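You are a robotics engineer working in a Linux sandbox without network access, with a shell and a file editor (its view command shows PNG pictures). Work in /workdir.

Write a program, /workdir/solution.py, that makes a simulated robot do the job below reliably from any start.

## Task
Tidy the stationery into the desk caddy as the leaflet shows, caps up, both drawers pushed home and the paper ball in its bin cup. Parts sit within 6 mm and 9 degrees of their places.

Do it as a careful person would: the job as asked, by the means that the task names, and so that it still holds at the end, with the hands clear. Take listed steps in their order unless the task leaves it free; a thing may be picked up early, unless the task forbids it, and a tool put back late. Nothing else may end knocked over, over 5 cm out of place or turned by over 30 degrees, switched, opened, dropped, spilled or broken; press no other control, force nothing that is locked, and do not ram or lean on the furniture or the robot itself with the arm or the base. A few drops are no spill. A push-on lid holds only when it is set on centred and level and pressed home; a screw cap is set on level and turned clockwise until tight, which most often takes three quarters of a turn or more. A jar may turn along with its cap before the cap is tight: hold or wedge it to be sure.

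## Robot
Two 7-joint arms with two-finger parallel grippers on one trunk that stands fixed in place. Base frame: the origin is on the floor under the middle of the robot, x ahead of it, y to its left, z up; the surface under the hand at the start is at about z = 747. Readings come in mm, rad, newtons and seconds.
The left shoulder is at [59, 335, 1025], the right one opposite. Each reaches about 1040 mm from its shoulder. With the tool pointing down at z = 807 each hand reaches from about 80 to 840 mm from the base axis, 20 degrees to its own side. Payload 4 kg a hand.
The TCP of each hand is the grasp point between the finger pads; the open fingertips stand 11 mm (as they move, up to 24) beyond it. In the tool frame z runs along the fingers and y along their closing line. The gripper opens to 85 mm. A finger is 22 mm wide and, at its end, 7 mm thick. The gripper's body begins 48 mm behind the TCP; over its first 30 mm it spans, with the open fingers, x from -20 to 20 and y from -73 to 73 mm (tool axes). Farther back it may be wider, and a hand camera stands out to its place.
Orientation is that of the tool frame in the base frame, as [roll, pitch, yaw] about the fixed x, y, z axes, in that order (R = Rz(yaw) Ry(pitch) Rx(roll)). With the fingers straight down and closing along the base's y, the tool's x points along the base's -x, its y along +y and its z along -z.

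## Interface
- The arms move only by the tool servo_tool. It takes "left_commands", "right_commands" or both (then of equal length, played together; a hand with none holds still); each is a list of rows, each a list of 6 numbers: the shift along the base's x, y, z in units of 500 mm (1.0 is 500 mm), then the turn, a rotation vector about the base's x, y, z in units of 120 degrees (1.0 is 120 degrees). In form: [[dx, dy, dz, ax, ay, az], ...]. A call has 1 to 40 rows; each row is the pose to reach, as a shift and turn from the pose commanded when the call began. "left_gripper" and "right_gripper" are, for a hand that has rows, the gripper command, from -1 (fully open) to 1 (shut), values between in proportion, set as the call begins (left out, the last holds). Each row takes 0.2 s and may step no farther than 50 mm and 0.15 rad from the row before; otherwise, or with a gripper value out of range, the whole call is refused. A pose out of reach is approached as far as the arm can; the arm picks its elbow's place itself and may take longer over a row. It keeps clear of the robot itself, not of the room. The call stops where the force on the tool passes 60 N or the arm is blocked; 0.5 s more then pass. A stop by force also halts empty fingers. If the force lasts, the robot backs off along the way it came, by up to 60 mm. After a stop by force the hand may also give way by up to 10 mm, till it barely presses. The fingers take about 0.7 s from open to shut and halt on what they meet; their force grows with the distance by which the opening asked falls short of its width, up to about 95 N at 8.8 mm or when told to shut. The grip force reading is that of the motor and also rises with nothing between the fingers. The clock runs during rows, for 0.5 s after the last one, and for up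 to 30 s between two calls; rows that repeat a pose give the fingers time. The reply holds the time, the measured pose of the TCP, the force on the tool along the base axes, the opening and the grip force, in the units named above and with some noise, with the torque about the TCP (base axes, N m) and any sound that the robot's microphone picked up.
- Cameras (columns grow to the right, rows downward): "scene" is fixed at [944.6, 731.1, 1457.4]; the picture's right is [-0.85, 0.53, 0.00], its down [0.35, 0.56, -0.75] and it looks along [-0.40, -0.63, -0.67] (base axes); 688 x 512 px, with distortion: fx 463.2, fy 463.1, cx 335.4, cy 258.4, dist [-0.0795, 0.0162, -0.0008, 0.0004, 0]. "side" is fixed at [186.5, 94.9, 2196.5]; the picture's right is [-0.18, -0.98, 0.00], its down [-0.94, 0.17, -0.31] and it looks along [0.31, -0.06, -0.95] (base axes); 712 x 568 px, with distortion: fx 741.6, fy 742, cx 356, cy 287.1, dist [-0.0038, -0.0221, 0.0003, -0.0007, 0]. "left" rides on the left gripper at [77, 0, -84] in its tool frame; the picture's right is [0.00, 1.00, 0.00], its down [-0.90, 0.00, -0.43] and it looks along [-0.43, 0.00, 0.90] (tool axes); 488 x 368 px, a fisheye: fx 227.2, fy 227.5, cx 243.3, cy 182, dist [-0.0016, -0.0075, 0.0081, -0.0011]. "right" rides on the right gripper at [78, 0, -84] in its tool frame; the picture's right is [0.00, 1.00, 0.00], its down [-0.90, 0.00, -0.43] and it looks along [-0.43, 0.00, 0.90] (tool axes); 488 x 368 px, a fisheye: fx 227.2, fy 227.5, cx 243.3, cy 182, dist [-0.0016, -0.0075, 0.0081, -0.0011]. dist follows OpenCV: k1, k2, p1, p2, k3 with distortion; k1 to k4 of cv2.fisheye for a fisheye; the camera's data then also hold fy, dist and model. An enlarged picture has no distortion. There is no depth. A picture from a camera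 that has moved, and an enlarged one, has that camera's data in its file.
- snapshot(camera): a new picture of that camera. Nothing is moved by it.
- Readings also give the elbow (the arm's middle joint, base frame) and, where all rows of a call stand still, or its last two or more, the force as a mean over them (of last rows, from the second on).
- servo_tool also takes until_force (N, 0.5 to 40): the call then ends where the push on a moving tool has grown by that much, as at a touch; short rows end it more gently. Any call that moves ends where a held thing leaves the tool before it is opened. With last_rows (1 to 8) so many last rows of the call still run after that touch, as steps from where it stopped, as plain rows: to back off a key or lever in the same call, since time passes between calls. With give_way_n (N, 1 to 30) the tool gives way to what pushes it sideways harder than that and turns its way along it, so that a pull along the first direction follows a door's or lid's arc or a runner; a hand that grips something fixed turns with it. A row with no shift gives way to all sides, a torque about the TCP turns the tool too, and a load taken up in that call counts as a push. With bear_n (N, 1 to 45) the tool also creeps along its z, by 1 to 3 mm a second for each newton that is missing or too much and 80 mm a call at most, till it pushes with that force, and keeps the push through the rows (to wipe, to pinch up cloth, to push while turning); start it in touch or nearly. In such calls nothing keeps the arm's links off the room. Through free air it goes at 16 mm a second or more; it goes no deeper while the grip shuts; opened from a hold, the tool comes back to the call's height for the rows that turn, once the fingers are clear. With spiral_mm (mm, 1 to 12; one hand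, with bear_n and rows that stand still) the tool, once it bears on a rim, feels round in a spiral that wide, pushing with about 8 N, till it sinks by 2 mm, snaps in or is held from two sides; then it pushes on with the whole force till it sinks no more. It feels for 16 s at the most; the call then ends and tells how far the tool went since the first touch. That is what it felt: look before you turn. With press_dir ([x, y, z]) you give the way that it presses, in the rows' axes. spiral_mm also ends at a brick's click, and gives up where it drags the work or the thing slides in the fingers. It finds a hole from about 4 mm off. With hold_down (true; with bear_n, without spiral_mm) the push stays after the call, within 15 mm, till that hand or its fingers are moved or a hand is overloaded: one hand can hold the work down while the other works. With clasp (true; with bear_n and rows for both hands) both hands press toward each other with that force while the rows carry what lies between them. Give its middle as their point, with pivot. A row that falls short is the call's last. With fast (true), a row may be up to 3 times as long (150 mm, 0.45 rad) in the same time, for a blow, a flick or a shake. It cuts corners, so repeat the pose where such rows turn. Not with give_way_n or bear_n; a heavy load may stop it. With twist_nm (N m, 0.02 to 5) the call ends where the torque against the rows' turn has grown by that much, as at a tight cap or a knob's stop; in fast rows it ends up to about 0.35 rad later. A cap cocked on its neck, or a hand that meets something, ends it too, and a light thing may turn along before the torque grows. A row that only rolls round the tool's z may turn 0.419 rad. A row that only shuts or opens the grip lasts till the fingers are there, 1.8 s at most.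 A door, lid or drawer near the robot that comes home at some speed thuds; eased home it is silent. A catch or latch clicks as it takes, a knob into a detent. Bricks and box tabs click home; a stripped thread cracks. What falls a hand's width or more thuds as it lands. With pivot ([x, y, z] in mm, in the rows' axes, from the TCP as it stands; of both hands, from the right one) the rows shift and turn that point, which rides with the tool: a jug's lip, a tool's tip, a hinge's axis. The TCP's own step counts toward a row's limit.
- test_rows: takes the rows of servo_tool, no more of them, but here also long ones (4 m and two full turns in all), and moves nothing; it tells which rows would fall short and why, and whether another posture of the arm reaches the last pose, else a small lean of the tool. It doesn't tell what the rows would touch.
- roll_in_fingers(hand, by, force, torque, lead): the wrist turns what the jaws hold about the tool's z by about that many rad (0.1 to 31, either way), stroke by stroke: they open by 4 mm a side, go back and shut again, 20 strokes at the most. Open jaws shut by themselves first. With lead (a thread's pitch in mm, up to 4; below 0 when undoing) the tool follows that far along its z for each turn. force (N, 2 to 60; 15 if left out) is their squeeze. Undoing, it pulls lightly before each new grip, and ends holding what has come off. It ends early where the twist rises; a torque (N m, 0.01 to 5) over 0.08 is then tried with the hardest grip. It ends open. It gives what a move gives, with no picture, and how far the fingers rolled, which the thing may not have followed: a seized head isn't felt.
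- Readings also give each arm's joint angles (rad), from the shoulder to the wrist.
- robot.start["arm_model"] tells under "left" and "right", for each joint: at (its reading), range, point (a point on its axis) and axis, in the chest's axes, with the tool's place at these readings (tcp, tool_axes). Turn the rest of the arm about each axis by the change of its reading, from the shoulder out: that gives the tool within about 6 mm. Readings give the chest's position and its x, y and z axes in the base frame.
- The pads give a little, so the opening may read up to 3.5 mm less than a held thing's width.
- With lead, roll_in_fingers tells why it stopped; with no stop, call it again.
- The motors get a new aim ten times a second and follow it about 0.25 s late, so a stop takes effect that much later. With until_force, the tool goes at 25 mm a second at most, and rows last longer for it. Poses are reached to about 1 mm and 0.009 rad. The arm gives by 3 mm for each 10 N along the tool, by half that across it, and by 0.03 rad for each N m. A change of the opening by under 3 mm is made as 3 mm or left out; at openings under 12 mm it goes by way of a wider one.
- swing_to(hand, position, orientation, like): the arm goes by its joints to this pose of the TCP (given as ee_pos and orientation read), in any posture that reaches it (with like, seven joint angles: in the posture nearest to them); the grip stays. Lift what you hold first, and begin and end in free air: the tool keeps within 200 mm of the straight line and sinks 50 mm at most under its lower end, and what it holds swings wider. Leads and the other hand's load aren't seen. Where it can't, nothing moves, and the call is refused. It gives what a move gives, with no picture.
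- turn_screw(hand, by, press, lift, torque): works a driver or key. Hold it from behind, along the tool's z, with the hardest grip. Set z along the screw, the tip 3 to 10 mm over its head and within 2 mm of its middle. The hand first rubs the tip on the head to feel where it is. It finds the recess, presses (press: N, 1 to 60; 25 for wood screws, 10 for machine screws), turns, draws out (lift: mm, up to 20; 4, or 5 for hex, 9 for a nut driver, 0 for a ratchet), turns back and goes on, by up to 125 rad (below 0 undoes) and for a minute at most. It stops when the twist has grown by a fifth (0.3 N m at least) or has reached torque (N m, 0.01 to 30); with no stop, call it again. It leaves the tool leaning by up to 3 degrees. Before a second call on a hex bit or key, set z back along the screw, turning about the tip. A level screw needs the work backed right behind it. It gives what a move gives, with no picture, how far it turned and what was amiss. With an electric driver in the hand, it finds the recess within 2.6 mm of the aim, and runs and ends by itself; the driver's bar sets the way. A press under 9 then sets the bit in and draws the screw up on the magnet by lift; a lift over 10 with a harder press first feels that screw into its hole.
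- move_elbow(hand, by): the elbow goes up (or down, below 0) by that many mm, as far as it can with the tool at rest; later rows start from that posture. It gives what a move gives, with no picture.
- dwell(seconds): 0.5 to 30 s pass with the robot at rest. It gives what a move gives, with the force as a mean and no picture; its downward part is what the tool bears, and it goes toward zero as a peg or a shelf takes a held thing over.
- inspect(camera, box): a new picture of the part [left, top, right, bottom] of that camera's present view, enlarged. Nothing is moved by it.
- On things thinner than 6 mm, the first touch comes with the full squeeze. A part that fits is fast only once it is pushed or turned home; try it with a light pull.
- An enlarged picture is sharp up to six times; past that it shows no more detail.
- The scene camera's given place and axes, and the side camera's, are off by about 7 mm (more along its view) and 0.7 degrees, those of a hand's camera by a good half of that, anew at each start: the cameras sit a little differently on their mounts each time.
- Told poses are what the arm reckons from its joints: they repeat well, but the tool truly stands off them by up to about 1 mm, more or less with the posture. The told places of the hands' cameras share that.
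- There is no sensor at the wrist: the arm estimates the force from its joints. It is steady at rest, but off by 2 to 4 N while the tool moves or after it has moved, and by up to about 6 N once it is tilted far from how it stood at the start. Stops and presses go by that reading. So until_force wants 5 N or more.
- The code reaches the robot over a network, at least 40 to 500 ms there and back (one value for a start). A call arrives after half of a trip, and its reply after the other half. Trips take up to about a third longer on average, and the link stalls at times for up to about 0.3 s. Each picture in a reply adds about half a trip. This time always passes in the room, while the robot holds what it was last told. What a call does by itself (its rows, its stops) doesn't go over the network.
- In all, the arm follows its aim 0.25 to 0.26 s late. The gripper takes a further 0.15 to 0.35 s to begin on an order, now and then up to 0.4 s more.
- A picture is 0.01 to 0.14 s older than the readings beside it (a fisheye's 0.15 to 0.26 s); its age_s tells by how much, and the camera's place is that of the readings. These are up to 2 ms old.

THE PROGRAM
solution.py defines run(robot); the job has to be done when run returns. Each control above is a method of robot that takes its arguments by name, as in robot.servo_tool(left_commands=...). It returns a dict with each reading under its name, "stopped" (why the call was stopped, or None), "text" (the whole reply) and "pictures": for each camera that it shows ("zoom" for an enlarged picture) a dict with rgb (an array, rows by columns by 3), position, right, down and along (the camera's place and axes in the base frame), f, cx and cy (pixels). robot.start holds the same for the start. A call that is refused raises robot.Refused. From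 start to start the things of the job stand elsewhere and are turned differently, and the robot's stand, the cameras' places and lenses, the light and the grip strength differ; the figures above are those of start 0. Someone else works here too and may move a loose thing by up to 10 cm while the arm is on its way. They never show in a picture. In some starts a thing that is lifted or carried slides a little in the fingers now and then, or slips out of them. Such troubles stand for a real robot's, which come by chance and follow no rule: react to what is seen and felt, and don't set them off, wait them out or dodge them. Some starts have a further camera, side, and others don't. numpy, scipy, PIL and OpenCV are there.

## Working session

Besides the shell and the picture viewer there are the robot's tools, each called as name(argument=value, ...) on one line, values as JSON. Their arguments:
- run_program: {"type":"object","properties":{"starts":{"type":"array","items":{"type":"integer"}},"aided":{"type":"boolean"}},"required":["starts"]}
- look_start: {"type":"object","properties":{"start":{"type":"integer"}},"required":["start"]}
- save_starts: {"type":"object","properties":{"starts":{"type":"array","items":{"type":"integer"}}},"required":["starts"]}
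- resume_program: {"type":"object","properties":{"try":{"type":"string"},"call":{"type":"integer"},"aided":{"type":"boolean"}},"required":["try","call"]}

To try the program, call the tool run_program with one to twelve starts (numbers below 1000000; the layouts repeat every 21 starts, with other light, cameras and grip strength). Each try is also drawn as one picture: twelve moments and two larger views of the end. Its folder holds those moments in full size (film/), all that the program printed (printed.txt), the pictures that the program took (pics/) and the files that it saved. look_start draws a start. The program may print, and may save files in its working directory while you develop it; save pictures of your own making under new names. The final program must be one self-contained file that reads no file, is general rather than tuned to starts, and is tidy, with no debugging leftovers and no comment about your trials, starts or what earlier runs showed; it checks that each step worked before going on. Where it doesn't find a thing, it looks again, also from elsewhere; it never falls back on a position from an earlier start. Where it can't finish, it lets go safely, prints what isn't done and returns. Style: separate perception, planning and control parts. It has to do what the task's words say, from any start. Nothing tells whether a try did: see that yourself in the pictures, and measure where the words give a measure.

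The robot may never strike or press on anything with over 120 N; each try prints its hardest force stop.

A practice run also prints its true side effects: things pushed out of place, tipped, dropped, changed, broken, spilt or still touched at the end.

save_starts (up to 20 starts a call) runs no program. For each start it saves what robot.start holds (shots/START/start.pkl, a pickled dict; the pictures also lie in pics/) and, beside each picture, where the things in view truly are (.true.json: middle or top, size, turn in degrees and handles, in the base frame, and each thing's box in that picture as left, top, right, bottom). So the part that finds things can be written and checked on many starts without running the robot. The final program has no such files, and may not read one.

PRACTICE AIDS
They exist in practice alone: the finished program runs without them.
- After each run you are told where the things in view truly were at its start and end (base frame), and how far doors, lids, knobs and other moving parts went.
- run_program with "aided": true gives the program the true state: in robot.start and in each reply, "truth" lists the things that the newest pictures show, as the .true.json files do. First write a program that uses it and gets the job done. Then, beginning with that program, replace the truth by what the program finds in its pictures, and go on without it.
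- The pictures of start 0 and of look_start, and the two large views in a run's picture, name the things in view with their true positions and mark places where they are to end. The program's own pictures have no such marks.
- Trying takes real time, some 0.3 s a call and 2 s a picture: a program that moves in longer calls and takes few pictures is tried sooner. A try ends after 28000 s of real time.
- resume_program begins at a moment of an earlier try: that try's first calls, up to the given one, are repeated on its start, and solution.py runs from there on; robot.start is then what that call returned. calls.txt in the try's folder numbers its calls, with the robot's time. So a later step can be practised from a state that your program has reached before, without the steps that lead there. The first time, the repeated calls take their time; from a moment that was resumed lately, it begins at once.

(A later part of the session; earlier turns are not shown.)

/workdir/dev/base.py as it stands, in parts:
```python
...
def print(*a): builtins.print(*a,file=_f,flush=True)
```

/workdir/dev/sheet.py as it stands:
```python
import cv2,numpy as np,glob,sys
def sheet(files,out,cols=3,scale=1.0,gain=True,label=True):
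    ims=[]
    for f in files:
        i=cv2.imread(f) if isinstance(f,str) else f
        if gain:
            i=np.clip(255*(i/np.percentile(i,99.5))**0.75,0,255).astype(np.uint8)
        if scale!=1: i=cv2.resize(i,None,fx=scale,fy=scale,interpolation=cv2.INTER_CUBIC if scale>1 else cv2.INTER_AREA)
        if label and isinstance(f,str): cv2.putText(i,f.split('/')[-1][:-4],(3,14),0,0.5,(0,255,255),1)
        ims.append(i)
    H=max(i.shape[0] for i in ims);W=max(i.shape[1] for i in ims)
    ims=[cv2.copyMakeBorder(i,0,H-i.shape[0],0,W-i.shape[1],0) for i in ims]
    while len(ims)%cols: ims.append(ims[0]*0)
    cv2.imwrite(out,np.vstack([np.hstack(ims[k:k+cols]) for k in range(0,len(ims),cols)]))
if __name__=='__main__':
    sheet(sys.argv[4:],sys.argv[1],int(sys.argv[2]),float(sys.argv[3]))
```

View /workdir/my/a.png

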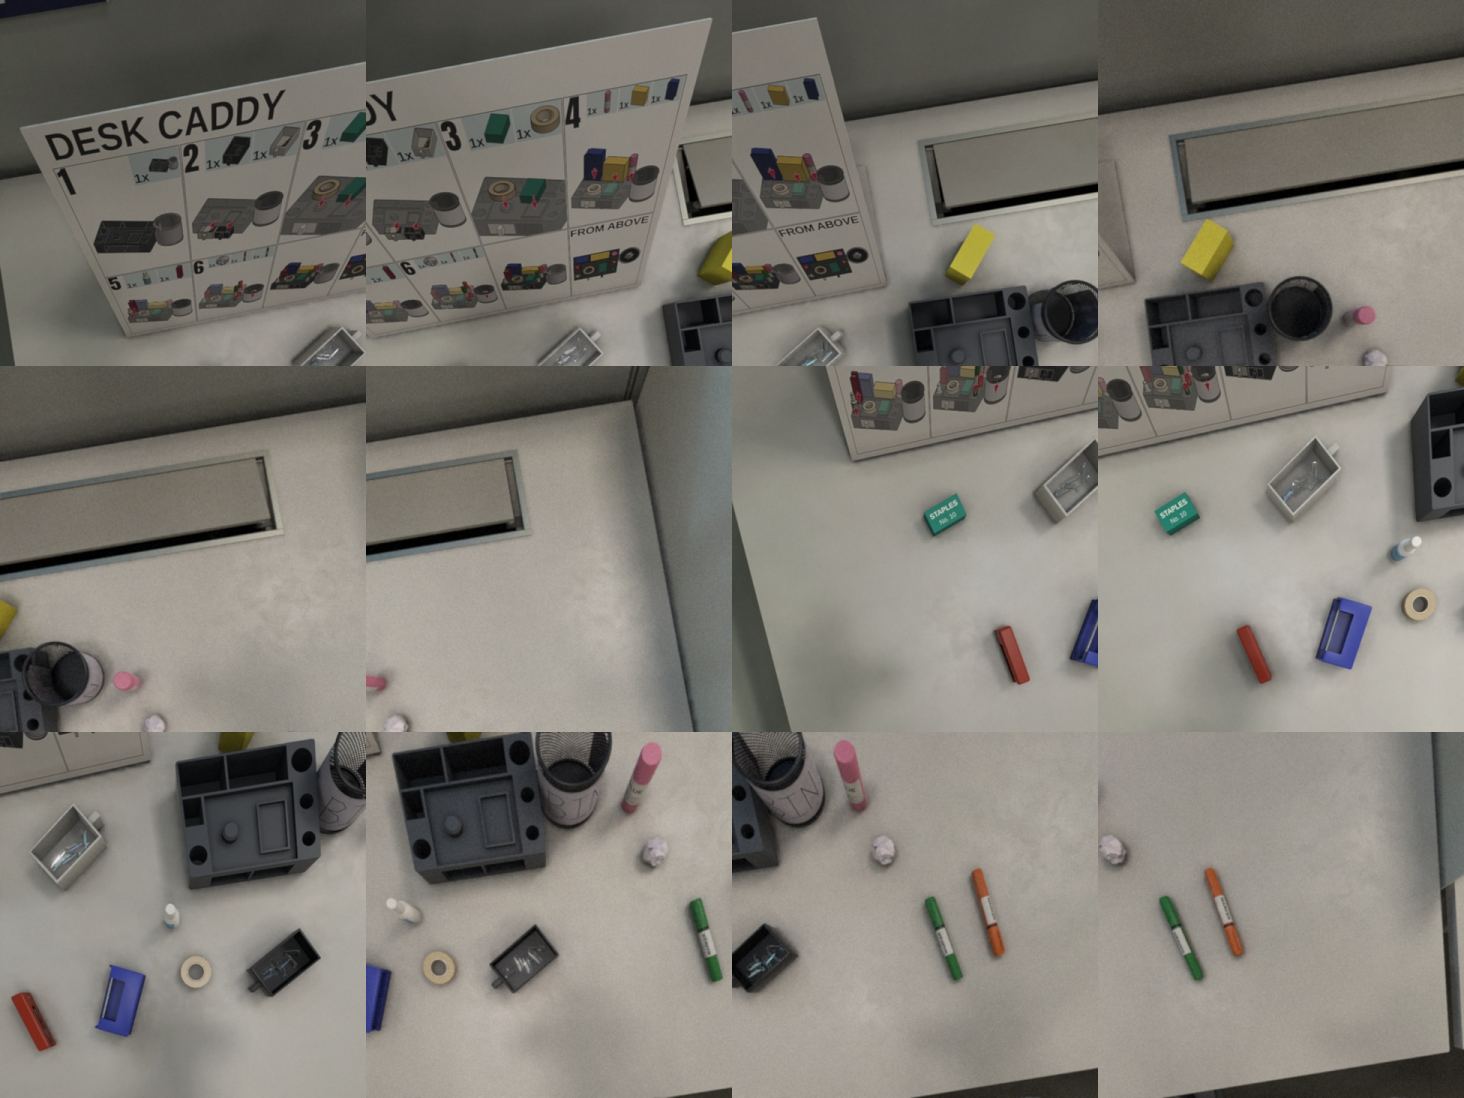

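run_program(starts=[44,45,46,47,55,56,57,58,59,60,61,62], aided=true)

```text
start 44: the program ran to its end; ended at 103 s after 76 calls; force stops 0; side effects: none; picture: runs/011_start44/film.png
truly, at the start (base frame, mm): desk caddy middle [753.0, -181.0, 795.0], turned -103.0 degrees; pocket punch middle [628.0, 209.0, 764.0], turned -156.0 degrees; pocket stapler middle [584.0, 365.0, 761.0], turned 3.0 degrees; memo block middle [716.0, -446.0, 783.0], turned 165.0 degrees; paste stick middle [672.0, -510.0, 794.0], turned 72.0 degrees; correction fluid middle [643.0, -81.0, 783.0], turned 139.0 degrees; board marker middle [480.0, -284.0, 756.0], turned -121.0 degrees; board marker middle [458.0, -448.0, 756.0], turned 67.0 degrees; sticky tape middle [821.0, 99.0, 754.0], turned 161.0 degrees; staple box middle [778.0, 325.0, 756.0], turned 155.0 degrees; clip drawer middle [513.0, 71.0, 764.0], turned -11.0 degrees; clip drawer middle [478.0, -146.0, 764.0], turned -89.0 degrees; paper ball middle [653.0, -360.0, 763.0], turned -135.0 degrees
truly, at the end (base frame, mm): desk caddy middle [753.0, -181.0, 795.0], turned -103.0 degrees; pocket punch middle [628.0, 209.0, 764.0], turned -156.0 degrees; pocket stapler middle [584.0, 365.0, 761.0], turned 3.0 degrees; memo block middle [716.0, -446.0, 783.0], turned 165.0 degrees; paste stick middle [672.0, -510.0, 794.0], turned 72.0 degrees; correction fluid middle [643.0, -81.0, 783.0], turned 139.0 degrees; board marker middle [480.0, -284.0, 756.0], turned -121.0 degrees; board marker middle [458.0, -448.0, 756.0], turned 67.0 degrees; sticky tape middle [821.0, 99.0, 754.0], turned 161.0 degrees; staple box middle [778.0, 325.0, 756.0], turned 155.0 degrees; clip drawer middle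 [513.0, 71.0, 764.0], turned -11.0 degrees; clip drawer middle [478.0, -146.0, 764.0], turned -89.0 degrees; paper ball middle [653.0, -360.0, 763.0], turned -135.0 degrees
truly, parts that move: end desk cable flap turns from 0 (shut) to 95 (open) degrees: 11.8 at the start, 11.8 to 11.8 on the way, 11.8 at the end

start 45: the program ran to its end; ended at 84 s after 79 calls; force stops 0; side effects: none; picture: runs/011_start45/film.png
truly, at the start (base frame, mm): desk caddy middle [705.0, -52.0, 791.0], turned -98.0 degrees; pocket punch middle [717.0, 239.0, 759.0], turned 12.0 degrees; pocket stapler middle [646.0, 425.0, 756.0], turned 158.0 degrees; memo block middle [717.0, -343.0, 779.0], turned -114.0 degrees; paste stick middle [762.0, -264.0, 790.0], turned 64.0 degrees; correction fluid middle [872.0, -24.0, 778.0], turned -55.0 degrees; board marker middle [560.0, -331.0, 751.0], turned -95.0 degrees; board marker middle [621.0, -423.0, 751.0], turned 68.0 degrees; sticky tape middle [598.0, 153.0, 749.0], turned 65.0 degrees; staple box middle [526.0, 417.0, 751.0], turned 10.0 degrees; clip drawer middle [517.0, 17.0, 759.0], turned -19.0 degrees; clip drawer middle [530.0, -143.0, 759.0], turned -106.0 degrees; paper ball middle [521.0, -237.0, 758.0], turned -131.0 degrees
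truly, at the end (base frame, mm): desk caddy middle [705.0, -52.0, 791.0], turned -98.0 degrees; pocket punch middle [717.0, 239.0, 759.0], turned 12.0 degrees; pocket stapler middle [646.0, 425.0, 756.0], turned 158.0 degrees; memo block middle [717.0, -343.0, 779.0], turned -114.0 degrees; paste stick middle [762.0, -264.0, 790.0], turned 64.0 degrees; correction fluid middle [872.0, -24.0, 778.0], turned -55.0 degrees; board marker middle [560.0, -331.0, 751.0], turned -95.0 degrees; board marker middle [621.0, -423.0, 751.0], turned 68.0 degrees; sticky tape middle [598.0, 153.0, 749.0], turned 65.0 degrees; staple box middle [526.0, 417.0, 751.0], turned 10.0 degrees; clip drawer middle [517.0, 17.0, 759.0], turned -19.0 degrees; clip drawer middle [530.0, -143.0, 759.0], turned -106.0 degrees; paper ball middle [521.0, -237.0, 758.0], turned -131.0 degrees
truly, parts that move: end desk cable flap turns from 0 (shut) to 95 (open) degrees: 9.5 at the start, 9.5 to 9.5 on the way, 9.5 at the end

start 46: the program ran to its end; ended at 78 s after 74 calls; force stops 0; side effects: none; picture: runs/011_start46/film.png
truly, at the start (base frame, mm): desk caddy middle [706.0, -232.0, 798.0], turned -105.0 degrees; pocket punch middle [513.0, -242.0, 767.0], turned 30.0 degrees; pocket stapler middle [663.0, 41.0, 764.0], turned -154.0 degrees; memo block middle [662.0, -542.0, 786.0], turned 80.0 degrees; paste stick middle [549.0, -406.0, 796.0], turned -88.0 degrees; correction fluid middle [751.0, -418.0, 785.0], turned -14.0 degrees; board marker middle [467.0, -485.0, 759.0], turned -104.0 degrees; board marker middle [582.0, -606.0, 759.0], turned 72.0 degrees; sticky tape middle [837.0, 145.0, 757.0], turned -1.0 degrees; staple box middle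 [768.0, 60.0, 759.0], turned 111.0 degrees; clip drawer middle [569.0, -136.0, 767.0], turned 87.0 degrees; clip drawer middle [488.0, -377.0, 767.0], turned 172.0 degrees; paper ball middle [637.0, -416.0, 766.0], turned -78.0 degrees
truly, at the end (base frame, mm): desk caddy middle [706.0, -232.0, 798.0], turned -105.0 degrees; pocket punch middle [513.0, -242.0, 767.0], turned 30.0 degrees; pocket stapler middle [663.0, 41.0, 764.0], turned -154.0 degrees; memo block middle [662.0, -542.0, 786.0], turned 80.0 degrees; paste stick middle [549.0, -406.0, 796.0], turned -88.0 degrees; correction fluid middle [751.0, -418.0, 785.0], turned -14.0 degrees; board marker middle [467.0, -485.0, 759.0], turned -104.0 degrees; board marker middle [582.0, -606.0, 759.0], turned 72.0 degrees; sticky tape middle [837.0, 145.0, 757.0], turned -1.0 degrees; staple box middle [768.0, 60.0, 759.0], turned 111.0 degrees; clip drawer middle [569.0, -136.0, 767.0], turned 87.0 degrees; clip drawer middle [488.0, -377.0, 767.0], turned 172.0 degrees; paper ball middle [637.0, -416.0, 766.0], turned -78.0 degrees
truly, parts that move: end desk cable flap turns from 0 (shut) to 95 (open) degrees: -0 at the start, -0 to -0 on the way, -0 at the end

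start 47: the program ran to its end; ended at 74 s after 75 calls; force stops 0; side effects: none; picture: runs/011_start47/film.png
truly, at the start (base frame, mm): desk caddy middle [717.0, -254.0, 803.0], turned 7.0 degrees; pocket punch middle [532.0, 214.0, 771.0], turned 115.0 degrees; pocket stapler middle [768.0, 295.0, 768.0], turned -160.0 degrees; memo block middle [776.0, -593.0, 791.0], turned -44.0 degrees; paste stick middle [707.0, -399.0, 801.0], turned -91.0 degrees; correction fluid middle [798.0, -40.0, 790.0], turned 67.0 degrees; board marker middle [454.0, -406.0, 763.0], turned -121.0 degrees; board marker middle [527.0, -570.0, 763.0], turned 79.0 degrees; sticky tape middle [621.0, 82.0, 761.0], turned 14.0 degrees; staple box middle [667.0, 159.0, 763.0], turned -158.0 degrees; clip drawer middle [678.0, -59.0, 771.0], turned 48.0 degrees; clip drawer middle [522.0, -57.0, 771.0], turned -11.0 degrees; paper ball middle [655.0, -394.0, 770.0], turned -103.0 degrees
truly, at the end (base frame, mm): desk caddy middle [717.0, -254.0, 803.0], turned 7.0 degrees; pocket punch middle [532.0, 214.0, 771.0], turned 115.0 degrees; pocket stapler middle [768.0, 295.0, 768.0], turned -160.0 degrees; memo block middle [776.0, -593.0, 791.0], turned -44.0 degrees; paste stick middle [707.0, -399.0, 801.0], turned -91.0 degrees; correction fluid middle [798.0, -40.0, 790.0], turned 67.0 degrees; board marker middle [454.0, -406.0, 763.0], turned -121.0 degrees; board marker middle [527.0, -570.0, 763.0], turned 79.0 degrees; sticky tape middle [621.0, 82.0, 761.0], turned 14.0 degrees; staple box middle [667.0, 159.0, 763.0], turned -158.0 degrees; clip drawer middle [678.0, -59.0, 771.0], turned 48.0 degrees; clip drawer middle [522.0, -57.0, 771.0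], turned -11.0 degrees; paper ball middle [655.0, -394.0, 770.0], turned -103.0 degrees
truly, parts that move: end desk cable flap turns from 0 (shut) to 95 (open) degrees: -0 at the start, -0 to -0 on the way, -0 at the end

start 55: the program ran to its end; ended at 67 s after 72 calls; force stops 0; side effects: none; picture: runs/011_start55/film.png
truly, at the start (base frame, mm): desk caddy middle [676.0, -26.0, 791.0], turned 96.0 degrees; pocket punch middle [563.0, 284.0, 760.0], turned 111.0 degrees; pocket stapler middle [586.0, 180.0, 757.0], turned 178.0 degrees; memo block middle [775.0, -235.0, 779.0], turned -122.0 degrees; paste stick middle [609.0, -234.0, 790.0], turned 55.0 degrees; correction fluid middle [560.0, -154.0, 779.0], turned 13.0 degrees; board marker middle [427.0, -211.0, 752.0], turned -113.0 degrees; board marker middle [667.0, -392.0, 752.0], turned 111.0 degrees; sticky tape middle [669.0, 337.0, 750.0], turned 76.0 degrees; staple box middle [539.0, 413.0, 752.0], turned -106.0 degrees; clip drawer middle [369.0, 208.0, 759.0], turned -124.0 degrees; clip drawer middle [503.0, 46.0, 759.0], turned 80.0 degrees; paper ball middle [547.0, -270.0, 758.0], turned -102.0 degrees
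truly, at the end (base frame, mm): desk caddy middle [676.0, -26.0, 791.0], turned 96.0 degrees; pocket punch middle [563.0, 284.0, 760.0], turned 111.0 degrees; pocket stapler middle [586.0, 180.0, 757.0], turned 178.0 degrees; memo block middle [775.0, -235.0, 779.0], turned -122.0 degrees; paste stick middle [609.0, -234.0, 790.0], turned 55.0 degrees; correction fluid middle [560.0, -154.0, 779.0], turned 13.0 degrees; board marker middle [427.0, -211.0, 752.0], turned -113.0 degrees; board marker middle [667.0, -392.0, 752.0], turned 111.0 degrees; sticky tape middle [669.0, 337.0, 750.0], turned 76.0 degrees; staple box middle [539.0, 413.0, 752.0], turned -106.0 degrees; clip drawer middle [369.0, 208.0, 759.0], turned -124.0 degrees; clip drawer middle [503.0, 46.0, 759.0], turned 80.0 degrees; paper ball middle [547.0, -270.0, 758.0], turned -102.0 degrees
truly, parts that move: end desk cable flap turns from 0 (shut) to 95 (open) degrees: -0 at the start, -0 to -0 on the way, -0 at the end

start 56: the program ran to its end; ended at 83 s after 73 calls; force stops 0; side effects: none; picture: runs/011_start56/film.png
truly, at the start (base frame, mm): desk caddy middle [624.0, -186.0, 792.0], turned -87.0 degrees; pocket punch middle [560.0, 108.0, 760.0], turned 170.0 degrees; pocket stapler middle [359.0, 285.0, 757.0], turned -135.0 degrees; memo block middle [674.0, -588.0, 780.0], turned -19.0 degrees; paste stick middle [560.0, -579.0, 791.0], turned -177.0 degrees; correction fluid middle [653.0, 57.0, 779.0], turned 144.0 degrees; board marker middle [437.0, -336.0, 752.0], turned -81.0 degrees; board marker middle [672.0, -406.0, 752.0], turned 84.0 degrees; sticky tape middle [754.0, -238.0, 750.0], turned -11.0 degrees; staple box middle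 [541.0, 17.0, 752.0], turned 25.0 degrees; clip drawer middle [619.0, 288.0, 760.0], turned -60.0 degrees; clip drawer middle [444.0, -94.0, 760.0], turned 170.0 degrees; paper ball middle [427.0, -273.0, 759.0], turned -67.0 degrees; desk caddy leaflet middle [840.0, 121.0, 880.0], turned -90.0 degrees
truly, at the end (base frame, mm): desk caddy middle [624.0, -186.0, 792.0], turned -87.0 degrees; pocket punch middle [560.0, 108.0, 760.0], turned 170.0 degrees; pocket stapler middle [359.0, 285.0, 757.0], turned -135.0 degrees; memo block middle [674.0, -588.0, 780.0], turned -19.0 degrees; paste stick middle [560.0, -579.0, 791.0], turned -177.0 degrees; correction fluid middle [653.0, 57.0, 779.0], turned 144.0 degrees; board marker middle [437.0, -336.0, 752.0], turned -81.0 degrees; board marker middle [672.0, -406.0, 752.0], turned 84.0 degrees; sticky tape middle [754.0, -238.0, 750.0], turned -11.0 degrees; staple box middle [541.0, 17.0, 752.0], turned 25.0 degrees; clip drawer middle [619.0, 288.0, 760.0], turned -60.0 degrees; clip drawer middle [444.0, -94.0, 760.0], turned 170.0 degrees; paper ball middle [427.0, -273.0, 759.0], turned -67.0 degrees
truly, parts that move: end desk cable flap turns from 0 (shut) to 95 (open) degrees: -0 at the start, -0 to -0 on the way, -0 at the end

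start 57: the program ran to its end; ended at 82 s after 74 calls; force stops 0; side effects: none; picture: runs/011_start57/film.png
truly, at the start (base frame, mm): desk caddy middle [663.0, -113.0, 806.0], turned 4.0 degrees; pocket punch middle [612.0, 67.0, 776.0], turned 78.0 degrees; pocket stapler middle [406.0, 254.0, 773.0], turned -42.0 degrees; memo block middle [725.0, -500.0, 794.0], turned 37.0 degrees; paste stick middle [698.0, -381.0, 804.0], turned 79.0 degrees; correction fluid middle [572.0, 307.0, 794.0], turned -114.0 degrees; board marker middle [464.0, -404.0, 768.0], turned -117.0 degrees; board marker middle [608.0, -499.0, 768.0], turned 119.0 degrees; sticky tape middle [461.0, 128.0, 766.0], turned -105.0 degrees; staple box middle [658.0, 298.0, 768.0], turned -117.0 degrees; clip drawer middle [422.0, -24.0, 776.0], turned -102.0 degrees; clip drawer middle [556.0, -271.0, 776.0], turned -94.0 degrees; paper ball middle [702.0, -286.0, 775.0], turned -90.0 degrees
truly, at the end (base frame, mm): desk caddy middle [663.0, -113.0, 806.0], turned 4.0 degrees; pocket punch middle [612.0, 67.0, 776.0], turned 78.0 degrees; pocket stapler middle [406.0, 254.0, 773.0], turned -42.0 degrees; memo block middle [725.0, -500.0, 794.0], turned 37.0 degrees; paste stick middle [698.0, -381.0, 804.0], turned 79.0 degrees; correction fluid middle [572.0, 307.0, 794.0], turned -114.0 degrees; board marker middle [464.0, -404.0, 768.0], turned -117.0 degrees; board marker middle [608.0, -499.0, 768.0], turned 119.0 degrees; sticky tape middle [461.0, 128.0, 766.0], turned -105.0 degrees; staple box middle [658.0, 298.0, 768.0], turned -117.0 degrees; clip drawer middle [422.0, -24.0, 776.0], turned -102.0 degrees; clip drawer middle [556.0, -271.0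, 776.0], turned -94.0 degrees; paper ball middle [702.0, -286.0, 775.0], turned -90.0 degrees
truly, parts that move: end desk cable flap turns from 0 (shut) to 95 (open) degrees: 16.3 at the start, 16.3 to 16.3 on the way, 16.3 at the end

start 58: the program ran to its end; ended at 69 s after 80 calls; force stops 0; side effects: none; picture: runs/011_start58/film.png
truly, at the start (base frame, mm): desk caddy middle [770.0, -100.0, 803.0], turned -163.0 degrees; pocket punch middle [431.0, 232.0, 772.0], turned -90.0 degrees; pocket stapler middle [712.0, 290.0, 769.0], turned 130.0 degrees; memo block middle [433.0, -13.0, 791.0], turned 125.0 degrees; paste stick middle [756.0, -278.0, 801.0], turned -102.0 degrees; correction fluid middle [580.0, -64.0, 790.0], turned -111.0 degrees; board marker middle [524.0, -346.0, 764.0], turned -96.0 degrees; board marker middle [636.0, -410.0, 764.0], turned 84.0 degrees; sticky tape middle [684.0, 446.0, 762.0], turned -7.0 degrees; staple box middle [532.0, 323.0, 764.0], turned -99.0 degrees; clip drawer middle [593.0, 133.0, 771.0], turned 20.0 degrees; clip drawer middle [542.0, -158.0, 771.0], turned -59.0 degrees; paper ball middle [677.0, -283.0, 770.0], turned -113.0 degrees
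truly, at the end (base frame, mm): desk caddy middle [770.0, -100.0, 803.0], turned -163.0 degrees; pocket punch middle [431.0, 232.0, 772.0], turned -90.0 degrees; pocket stapler middle [712.0, 290.0, 769.0], turned 130.0 degrees; memo block middle [433.0, -13.0, 791.0], turned 125.0 degrees; paste stick middle [756.0, -278.0, 801.0], turned -102.0 degrees; correction fluid middle [580.0, -64.0, 790.0], turned -111.0 degrees; board marker middle [524.0, -346.0, 764.0], turned -96.0 degrees; board marker middle [636.0, -410.0, 764.0], turned 84.0 degrees; sticky tape middle [684.0, 446.0, 762.0], turned -7.0 degrees; staple box middle [532.0, 323.0, 764.0], turned -99.0 degrees; clip drawer middle [593.0, 133.0, 771.0], turned 20.0 degrees; clip drawer middle [542.0, -158.0, 771.0], turned -59.0 degrees; paper ball middle [677.0, -283.0, 770.0], turned -113.0 degrees
truly, parts that move: end desk cable flap turns from 0 (shut) to 95 (open) degrees: -0 at the start, -0 to -0 on the way, -0 at the end

start 59: the program ran to its end; ended at 81 s after 74 calls; force stops 0; side effects: none; picture: runs/011_start59/film.png
truly, at the start (base frame, mm): desk caddy middle [749.0, -211.0, 796.0], turned -101.0 degrees; pocket punch middle [848.0, 262.0, 765.0], turned -66.0 degrees; pocket stapler middle [672.0, 271.0, 762.0], turned -133.0 degrees; memo block middle [613.0, -167.0, 784.0], turned -69.0 degrees; paste stick middle [743.0, -419.0, 795.0], turned 6.0 degrees; correction fluid middle [536.0, -170.0, 783.0], turned -165.0 degrees; board marker middle [691.0, -478.0, 757.0], turned -95.0 degrees; board marker middle [554.0, -526.0, 757.0], turned 61.0 degrees; sticky tape middle [787.0, -14.0, 755.0], turned -86.0 degrees; staple box middle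 [647.0, -63.0, 757.0], turned -52.0 degrees; clip drawer middle [658.0, 53.0, 764.0], turned -30.0 degrees; clip drawer middle [872.0, -360.0, 764.0], turned 4.0 degrees; paper ball middle [662.0, -396.0, 763.0], turned -59.0 degrees
truly, at the end (base frame, mm): desk caddy middle [749.0, -211.0, 796.0], turned -101.0 degrees; pocket punch middle [848.0, 262.0, 765.0], turned -66.0 degrees; pocket stapler middle [672.0, 271.0, 762.0], turned -133.0 degrees; memo block middle [613.0, -167.0, 784.0], turned -69.0 degrees; paste stick middle [743.0, -419.0, 795.0], turned 6.0 degrees; correction fluid middle [536.0, -170.0, 783.0], turned -165.0 degrees; board marker middle [691.0, -478.0, 757.0], turned -95.0 degrees; board marker middle [554.0, -526.0, 757.0], turned 61.0 degrees; sticky tape middle [787.0, -14.0, 755.0], turned -86.0 degrees; staple box middle [647.0, -63.0, 757.0], turned -52.0 degrees; clip drawer middle [658.0, 53.0, 764.0], turned -30.0 degrees; clip drawer middle [872.0, -360.0, 764.0], turned 4.0 degrees; paper ball middle [662.0, -396.0, 763.0], turned -59.0 degrees

start 60: the program ran to its end; ended at 103 s after 75 calls; force stops 0; side effects: none; picture: runs/011_start60/film.png
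truly, at the start (base frame, mm): desk caddy middle [771.0, -93.0, 803.0], turned 7.0 degrees; pocket punch middle [428.0, 228.0, 771.0], turned -170.0 degrees; pocket stapler middle [687.0, 261.0, 768.0], turned -60.0 degrees; memo block middle [721.0, -253.0, 790.0], turned 122.0 degrees; paste stick middle [640.0, -457.0, 801.0], turned -133.0 degrees; correction fluid middle [567.0, 153.0, 790.0], turned -74.0 degrees; board marker middle [556.0, -310.0, 762.0], turned -94.0 degrees; board marker middle [646.0, -394.0, 762.0], turned 100.0 degrees; sticky tape middle [396.0, 398.0, 761.0], turned 162.0 degrees; staple box middle [668.0, 135.0, 763.0], turned -84.0 degrees; clip drawer middle [454.0, -16.0, 770.0], turned -67.0 degrees; clip drawer middle [531.0, -135.0, 770.0], turned -180.0 degrees; paper ball middle [520.0, -237.0, 769.0], turned -59.0 degrees
truly, at the end (base frame, mm): desk caddy middle [771.0, -93.0, 803.0], turned 7.0 degrees; pocket punch middle [428.0, 228.0, 771.0], turned -170.0 degrees; pocket stapler middle [687.0, 261.0, 768.0], turned -60.0 degrees; memo block middle [721.0, -253.0, 790.0], turned 122.0 degrees; paste stick middle [640.0, -457.0, 801.0], turned -133.0 degrees; correction fluid middle [567.0, 153.0, 790.0], turned -74.0 degrees; board marker middle [556.0, -310.0, 762.0], turned -94.0 degrees; board marker middle [646.0, -394.0, 762.0], turned 100.0 degrees; sticky tape middle [396.0, 398.0, 761.0], turned 162.0 degrees; staple box middle [668.0, 135.0, 763.0], turned -84.0 degrees; clip drawer middle [454.0, -16.0, 770.0], turned -67.0 degrees; clip drawer middle [531.0, -135.0, 770.0], turned -180.0 degrees; paper ball middle [520.0, -237.0, 769.0], turned -59.0 degrees

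start 61: the program ran to its end; ended at 102 s after 77 calls; force stops 0; side effects: none; picture: runs/011_start61/film.png
truly, at the start (base frame, mm): desk caddy middle [720.0, -168.0, 806.0], turned -128.0 degrees; pocket punch middle [433.0, 289.0, 775.0], turned 150.0 degrees; pocket stapler middle [763.0, 258.0, 772.0], turned -98.0 degrees; memo block middle [482.0, -468.0, 794.0], turned 19.0 degrees; paste stick middle [659.0, -410.0, 805.0], turned 52.0 degrees; correction fluid middle [722.0, 399.0, 794.0], turned -2.0 degrees; board marker middle [444.0, -325.0, 767.0], turned -93.0 degrees; board marker middle [453.0, -385.0, 767.0], turned 75.0 degrees; sticky tape middle [646.0, 91.0, 766.0], turned -64.0 degrees; staple box middle [595.0, 364.0, 768.0], turned -131.0 degrees; clip drawer middle [598.0, 191.0, 775.0], turned -113.0 degrees; clip drawer middle [460.0, -202.0, 775.0], turned 1.0 degrees; paper ball middle [541.0, -194.0, 774.0], turned -90.0 degrees
truly, at the end (base frame, mm): desk caddy middle [720.0, -168.0, 806.0], turned -128.0 degrees; pocket punch middle [433.0, 289.0, 775.0], turned 150.0 degrees; pocket stapler middle [763.0, 258.0, 772.0], turned -98.0 degrees; memo block middle [482.0, -468.0, 794.0], turned 19.0 degrees; paste stick middle [659.0, -410.0, 805.0], turned 52.0 degrees; correction fluid middle [722.0, 399.0, 794.0], turned -2.0 degrees; board marker middle [444.0, -325.0, 767.0], turned -93.0 degrees; board marker middle [453.0, -385.0, 767.0], turned 75.0 degrees; sticky tape middle [646.0, 91.0, 766.0], turned -64.0 degrees; staple box middle [595.0, 364.0, 768.0], turned -131.0 degrees; clip drawer middle [598.0, 191.0, 775.0], turned -113.0 degrees; clip drawer middle [460.0, -202.0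, 775.0], turned 1.0 degrees; paper ball middle [541.0, -194.0, 774.0], turned -90.0 degrees
truly, parts that move: end desk cable flap turns from 0 (shut) to 95 (open) degrees: -0 at the start, -0 to -0 on the way, -0 at the end

start 62: the program ran to its end; ended at 98 s after 80 calls; force stops 0; side effects: none; picture: runs/011_start62/film.png
truly, at the start (base frame, mm): desk caddy middle [792.0, -90.0, 804.0], turned 168.0 degrees; pocket punch middle [612.0, 294.0, 772.0], turned 93.0 degrees; pocket stapler middle [706.0, 408.0, 769.0], turned -106.0 degrees; memo block middle [744.0, -352.0, 791.0], turned 110.0 degrees; paste stick middle [647.0, -254.0, 802.0], turned 123.0 degrees; correction fluid middle [608.0, 188.0, 791.0], turned -56.0 degrees; board marker middle [459.0, -283.0, 764.0], turned -83.0 degrees; board marker middle [599.0, -374.0, 764.0], turned 117.0 degrees; sticky tape middle [535.0, 437.0, 762.0], turned -115.0 degrees; staple box middle [705.0, 296.0, 764.0], turned -105.0 degrees; clip drawer middle [705.0, 115.0, 772.0], turned -52.0 degrees; clip drawer middle [531.0, -42.0, 772.0], turned -121.0 degrees; paper ball middle [520.0, -159.0, 771.0], turned -107.0 degrees
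truly, at the end (base frame, mm): desk caddy middle [792.0, -90.0, 804.0], turned 168.0 degrees; pocket punch middle [612.0, 294.0, 772.0], turned 93.0 degrees; pocket stapler middle [706.0, 408.0, 769.0], turned -106.0 degrees; memo block middle [744.0, -352.0, 791.0], turned 110.0 degrees; paste stick middle [647.0, -254.0, 802.0], turned 123.0 degrees; correction fluid middle [608.0, 188.0, 791.0], turned -56.0 degrees; board marker middle [459.0, -283.0, 764.0], turned -83.0 degrees; board marker middle [599.0, -374.0, 764.0], turned 117.0 degrees; sticky tape middle [535.0, 437.0, 762.0], turned -115.0 degrees; staple box middle [705.0, 296.0, 764.0], turned -105.0 degrees; clip drawer middle [705.0, 115.0, 772.0], turned -52.0 degrees; clip drawer middle [531.0, -42.0, 772.0], turned -121.0 degrees; paper ball middle [520.0, -159.0, 771.0], turned -107.0 degrees
truly, parts that move: end desk cable flap turns from 0 (shut) to 95 (open) degrees: -0 at the start, -0 to -0 on the way, -0 at the end
```

```bash
cd /workdir && cat > dev/sv.py <<'E'
import glob,pickle,json,numpy as np
SURVEYS=sorted(glob.glob('/workdir/runs/01[01]_start*/views.pkl'))
def survey_truth(V):
    seen=[]
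    for v in V:
        for t in v['truth'] or []:
            if not any(u['name']==t['name'] and u['centre']==t['centre'] for u in seen): seen.append(t)
    return seen
E
python3 - <<'E'
import sys; sys.path.insert(0,'dev')
from sheet import sheet
from sv import *
ims=[]
for f in SURVEYS:
    V=pickle.load(open(f,'rb'))
    L=[v for v in V if v['tag']=='leaflet']
    T=survey_truth(V)
    print(f[-17:-10],len(L),len(T),[(t['name'][-7:],t['centre'],t['size'],t['yaw'],t['foot_top_z']) for t in T if 'leaflet' in t['name'] or 'flap' in t['name']])
    ims+=[v['pic']['rgb'][100:440,:,::-1].copy() for v in L[:1]]
sheet(ims,'my/a.png',4,0.8)
E
```

```text
start42 1 14 [('leaflet', [850.0, 360.0, 884.0], [432.0, 198.0, 273.0], -79.0, [747.0, 1020.0])]Traceback (most recent call last):
  File "<stdin>", line 9, in <module>
KeyError: 'size'
```

View /workdir/my/a.png

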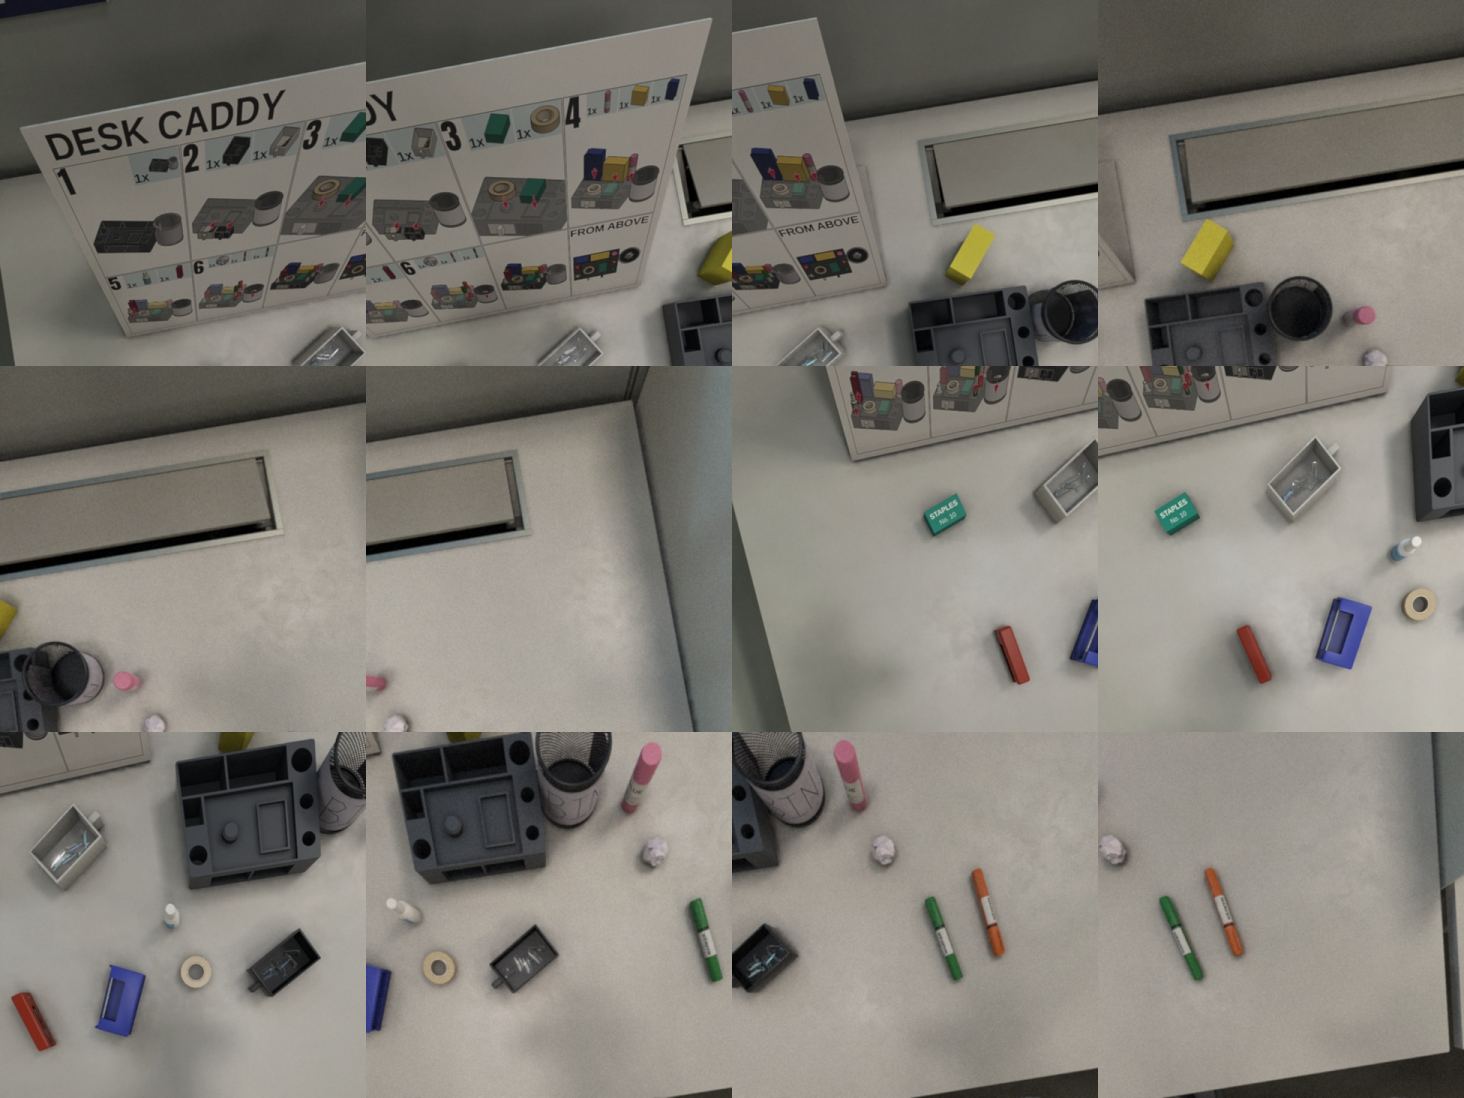

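```bash
cd /workdir && python3 - <<'E'
import sys; sys.path.insert(0,'dev')
from sheet import sheet
from sv import *
ims=[]
for f in SURVEYS:
    V=pickle.load(open(f,'rb'))
    L=[v for v in V if v['tag']=='leaflet']
    T=survey_truth(V)
    print(f[-12:-10],len(L),[(t['centre'],t.get('size'),t.get('yaw')) for t in T if 'leaflet' in t['name'] or 'flap' in t['name']])
    ims+=[v['pic']['rgb'][100:400,:,::-1].copy() for v in L[:1]]
    if '57' in f: print([t for t in T if 'flap' in t['name']])
sheet(ims,'my/a.png',4,0.75)
E
```

```text
42 1 [([850.0, 360.0, 884.0], [432.0, 198.0, 273.0], -79.0)]
44 0 [([1002.0, 91.0, 876.0], [411.0, 188.0, 259.0], -101.0), ([944.0, -419.0, 758.0], None, None)]
45 1 [([991.0, 260.0, 866.0], [397.0, 182.0, 250.0], -88.0), ([940.0, -296.0, 751.0], None, None)]
46 0 [([1005.0, -67.0, 887.0], [433.0, 199.0, 274.0], -98.0), ([900.0, -549.0, 750.0], None, None)]
47 1 [([959.0, 71.0, 880.0], [399.0, 183.0, 252.0], -93.0), ([941.0, -436.0, 754.0], None, None)]
55 1 [([855.0, 295.0, 873.0], [413.0, 190.0, 261.0], -89.0), ([906.0, -216.0, 743.0], None, None)]
56 1 [([840.0, 121.0, 880.0], [436.0, 200.0, 275.0], -90.0), ([905.0, -371.0, 743.0], None, None)]
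57 1 [([871.0, 194.0, 890.0], [413.0, 189.0, 261.0], -86.0), ([946.0, -314.0, 775.0], None, None)]
[{'name': 'end desk cable flap', 'centre': [946.0, -314.0, 775.0], 'handles': [[894.0, -317.0, 790.0]], 'moves': 'turns', 'axis': [-0.07, 1.0, 0.0], 'pivot': [981.0, -61.0, 756.0], 'now': 16.3, 'shut_open': [0.0, 95.0]}]
58 1 [([902.0, 227.0, 891.0], [431.0, 198.0, 272.0], -94.0), ([900.0, -286.0, 755.0], None, None)]
59 0 [([1008.0, 51.0, 891.0], [455.0, 209.0, 287.0], -96.0)]
60 1 [([847.0, 336.0, 875.0], [388.0, 178.0, 245.0], -81.0)]
61 1 [([914.0, 273.0, 899.0], [445.0, 204.0, 281.0], -96.0), ([907.0, -295.0, 758.0], None, None)]
62 1 [([886.0, 258.0, 885.0], [412.0, 189.0, 260.0], -86.0), ([939.0, -244.0, 755.0], None, None)]
```

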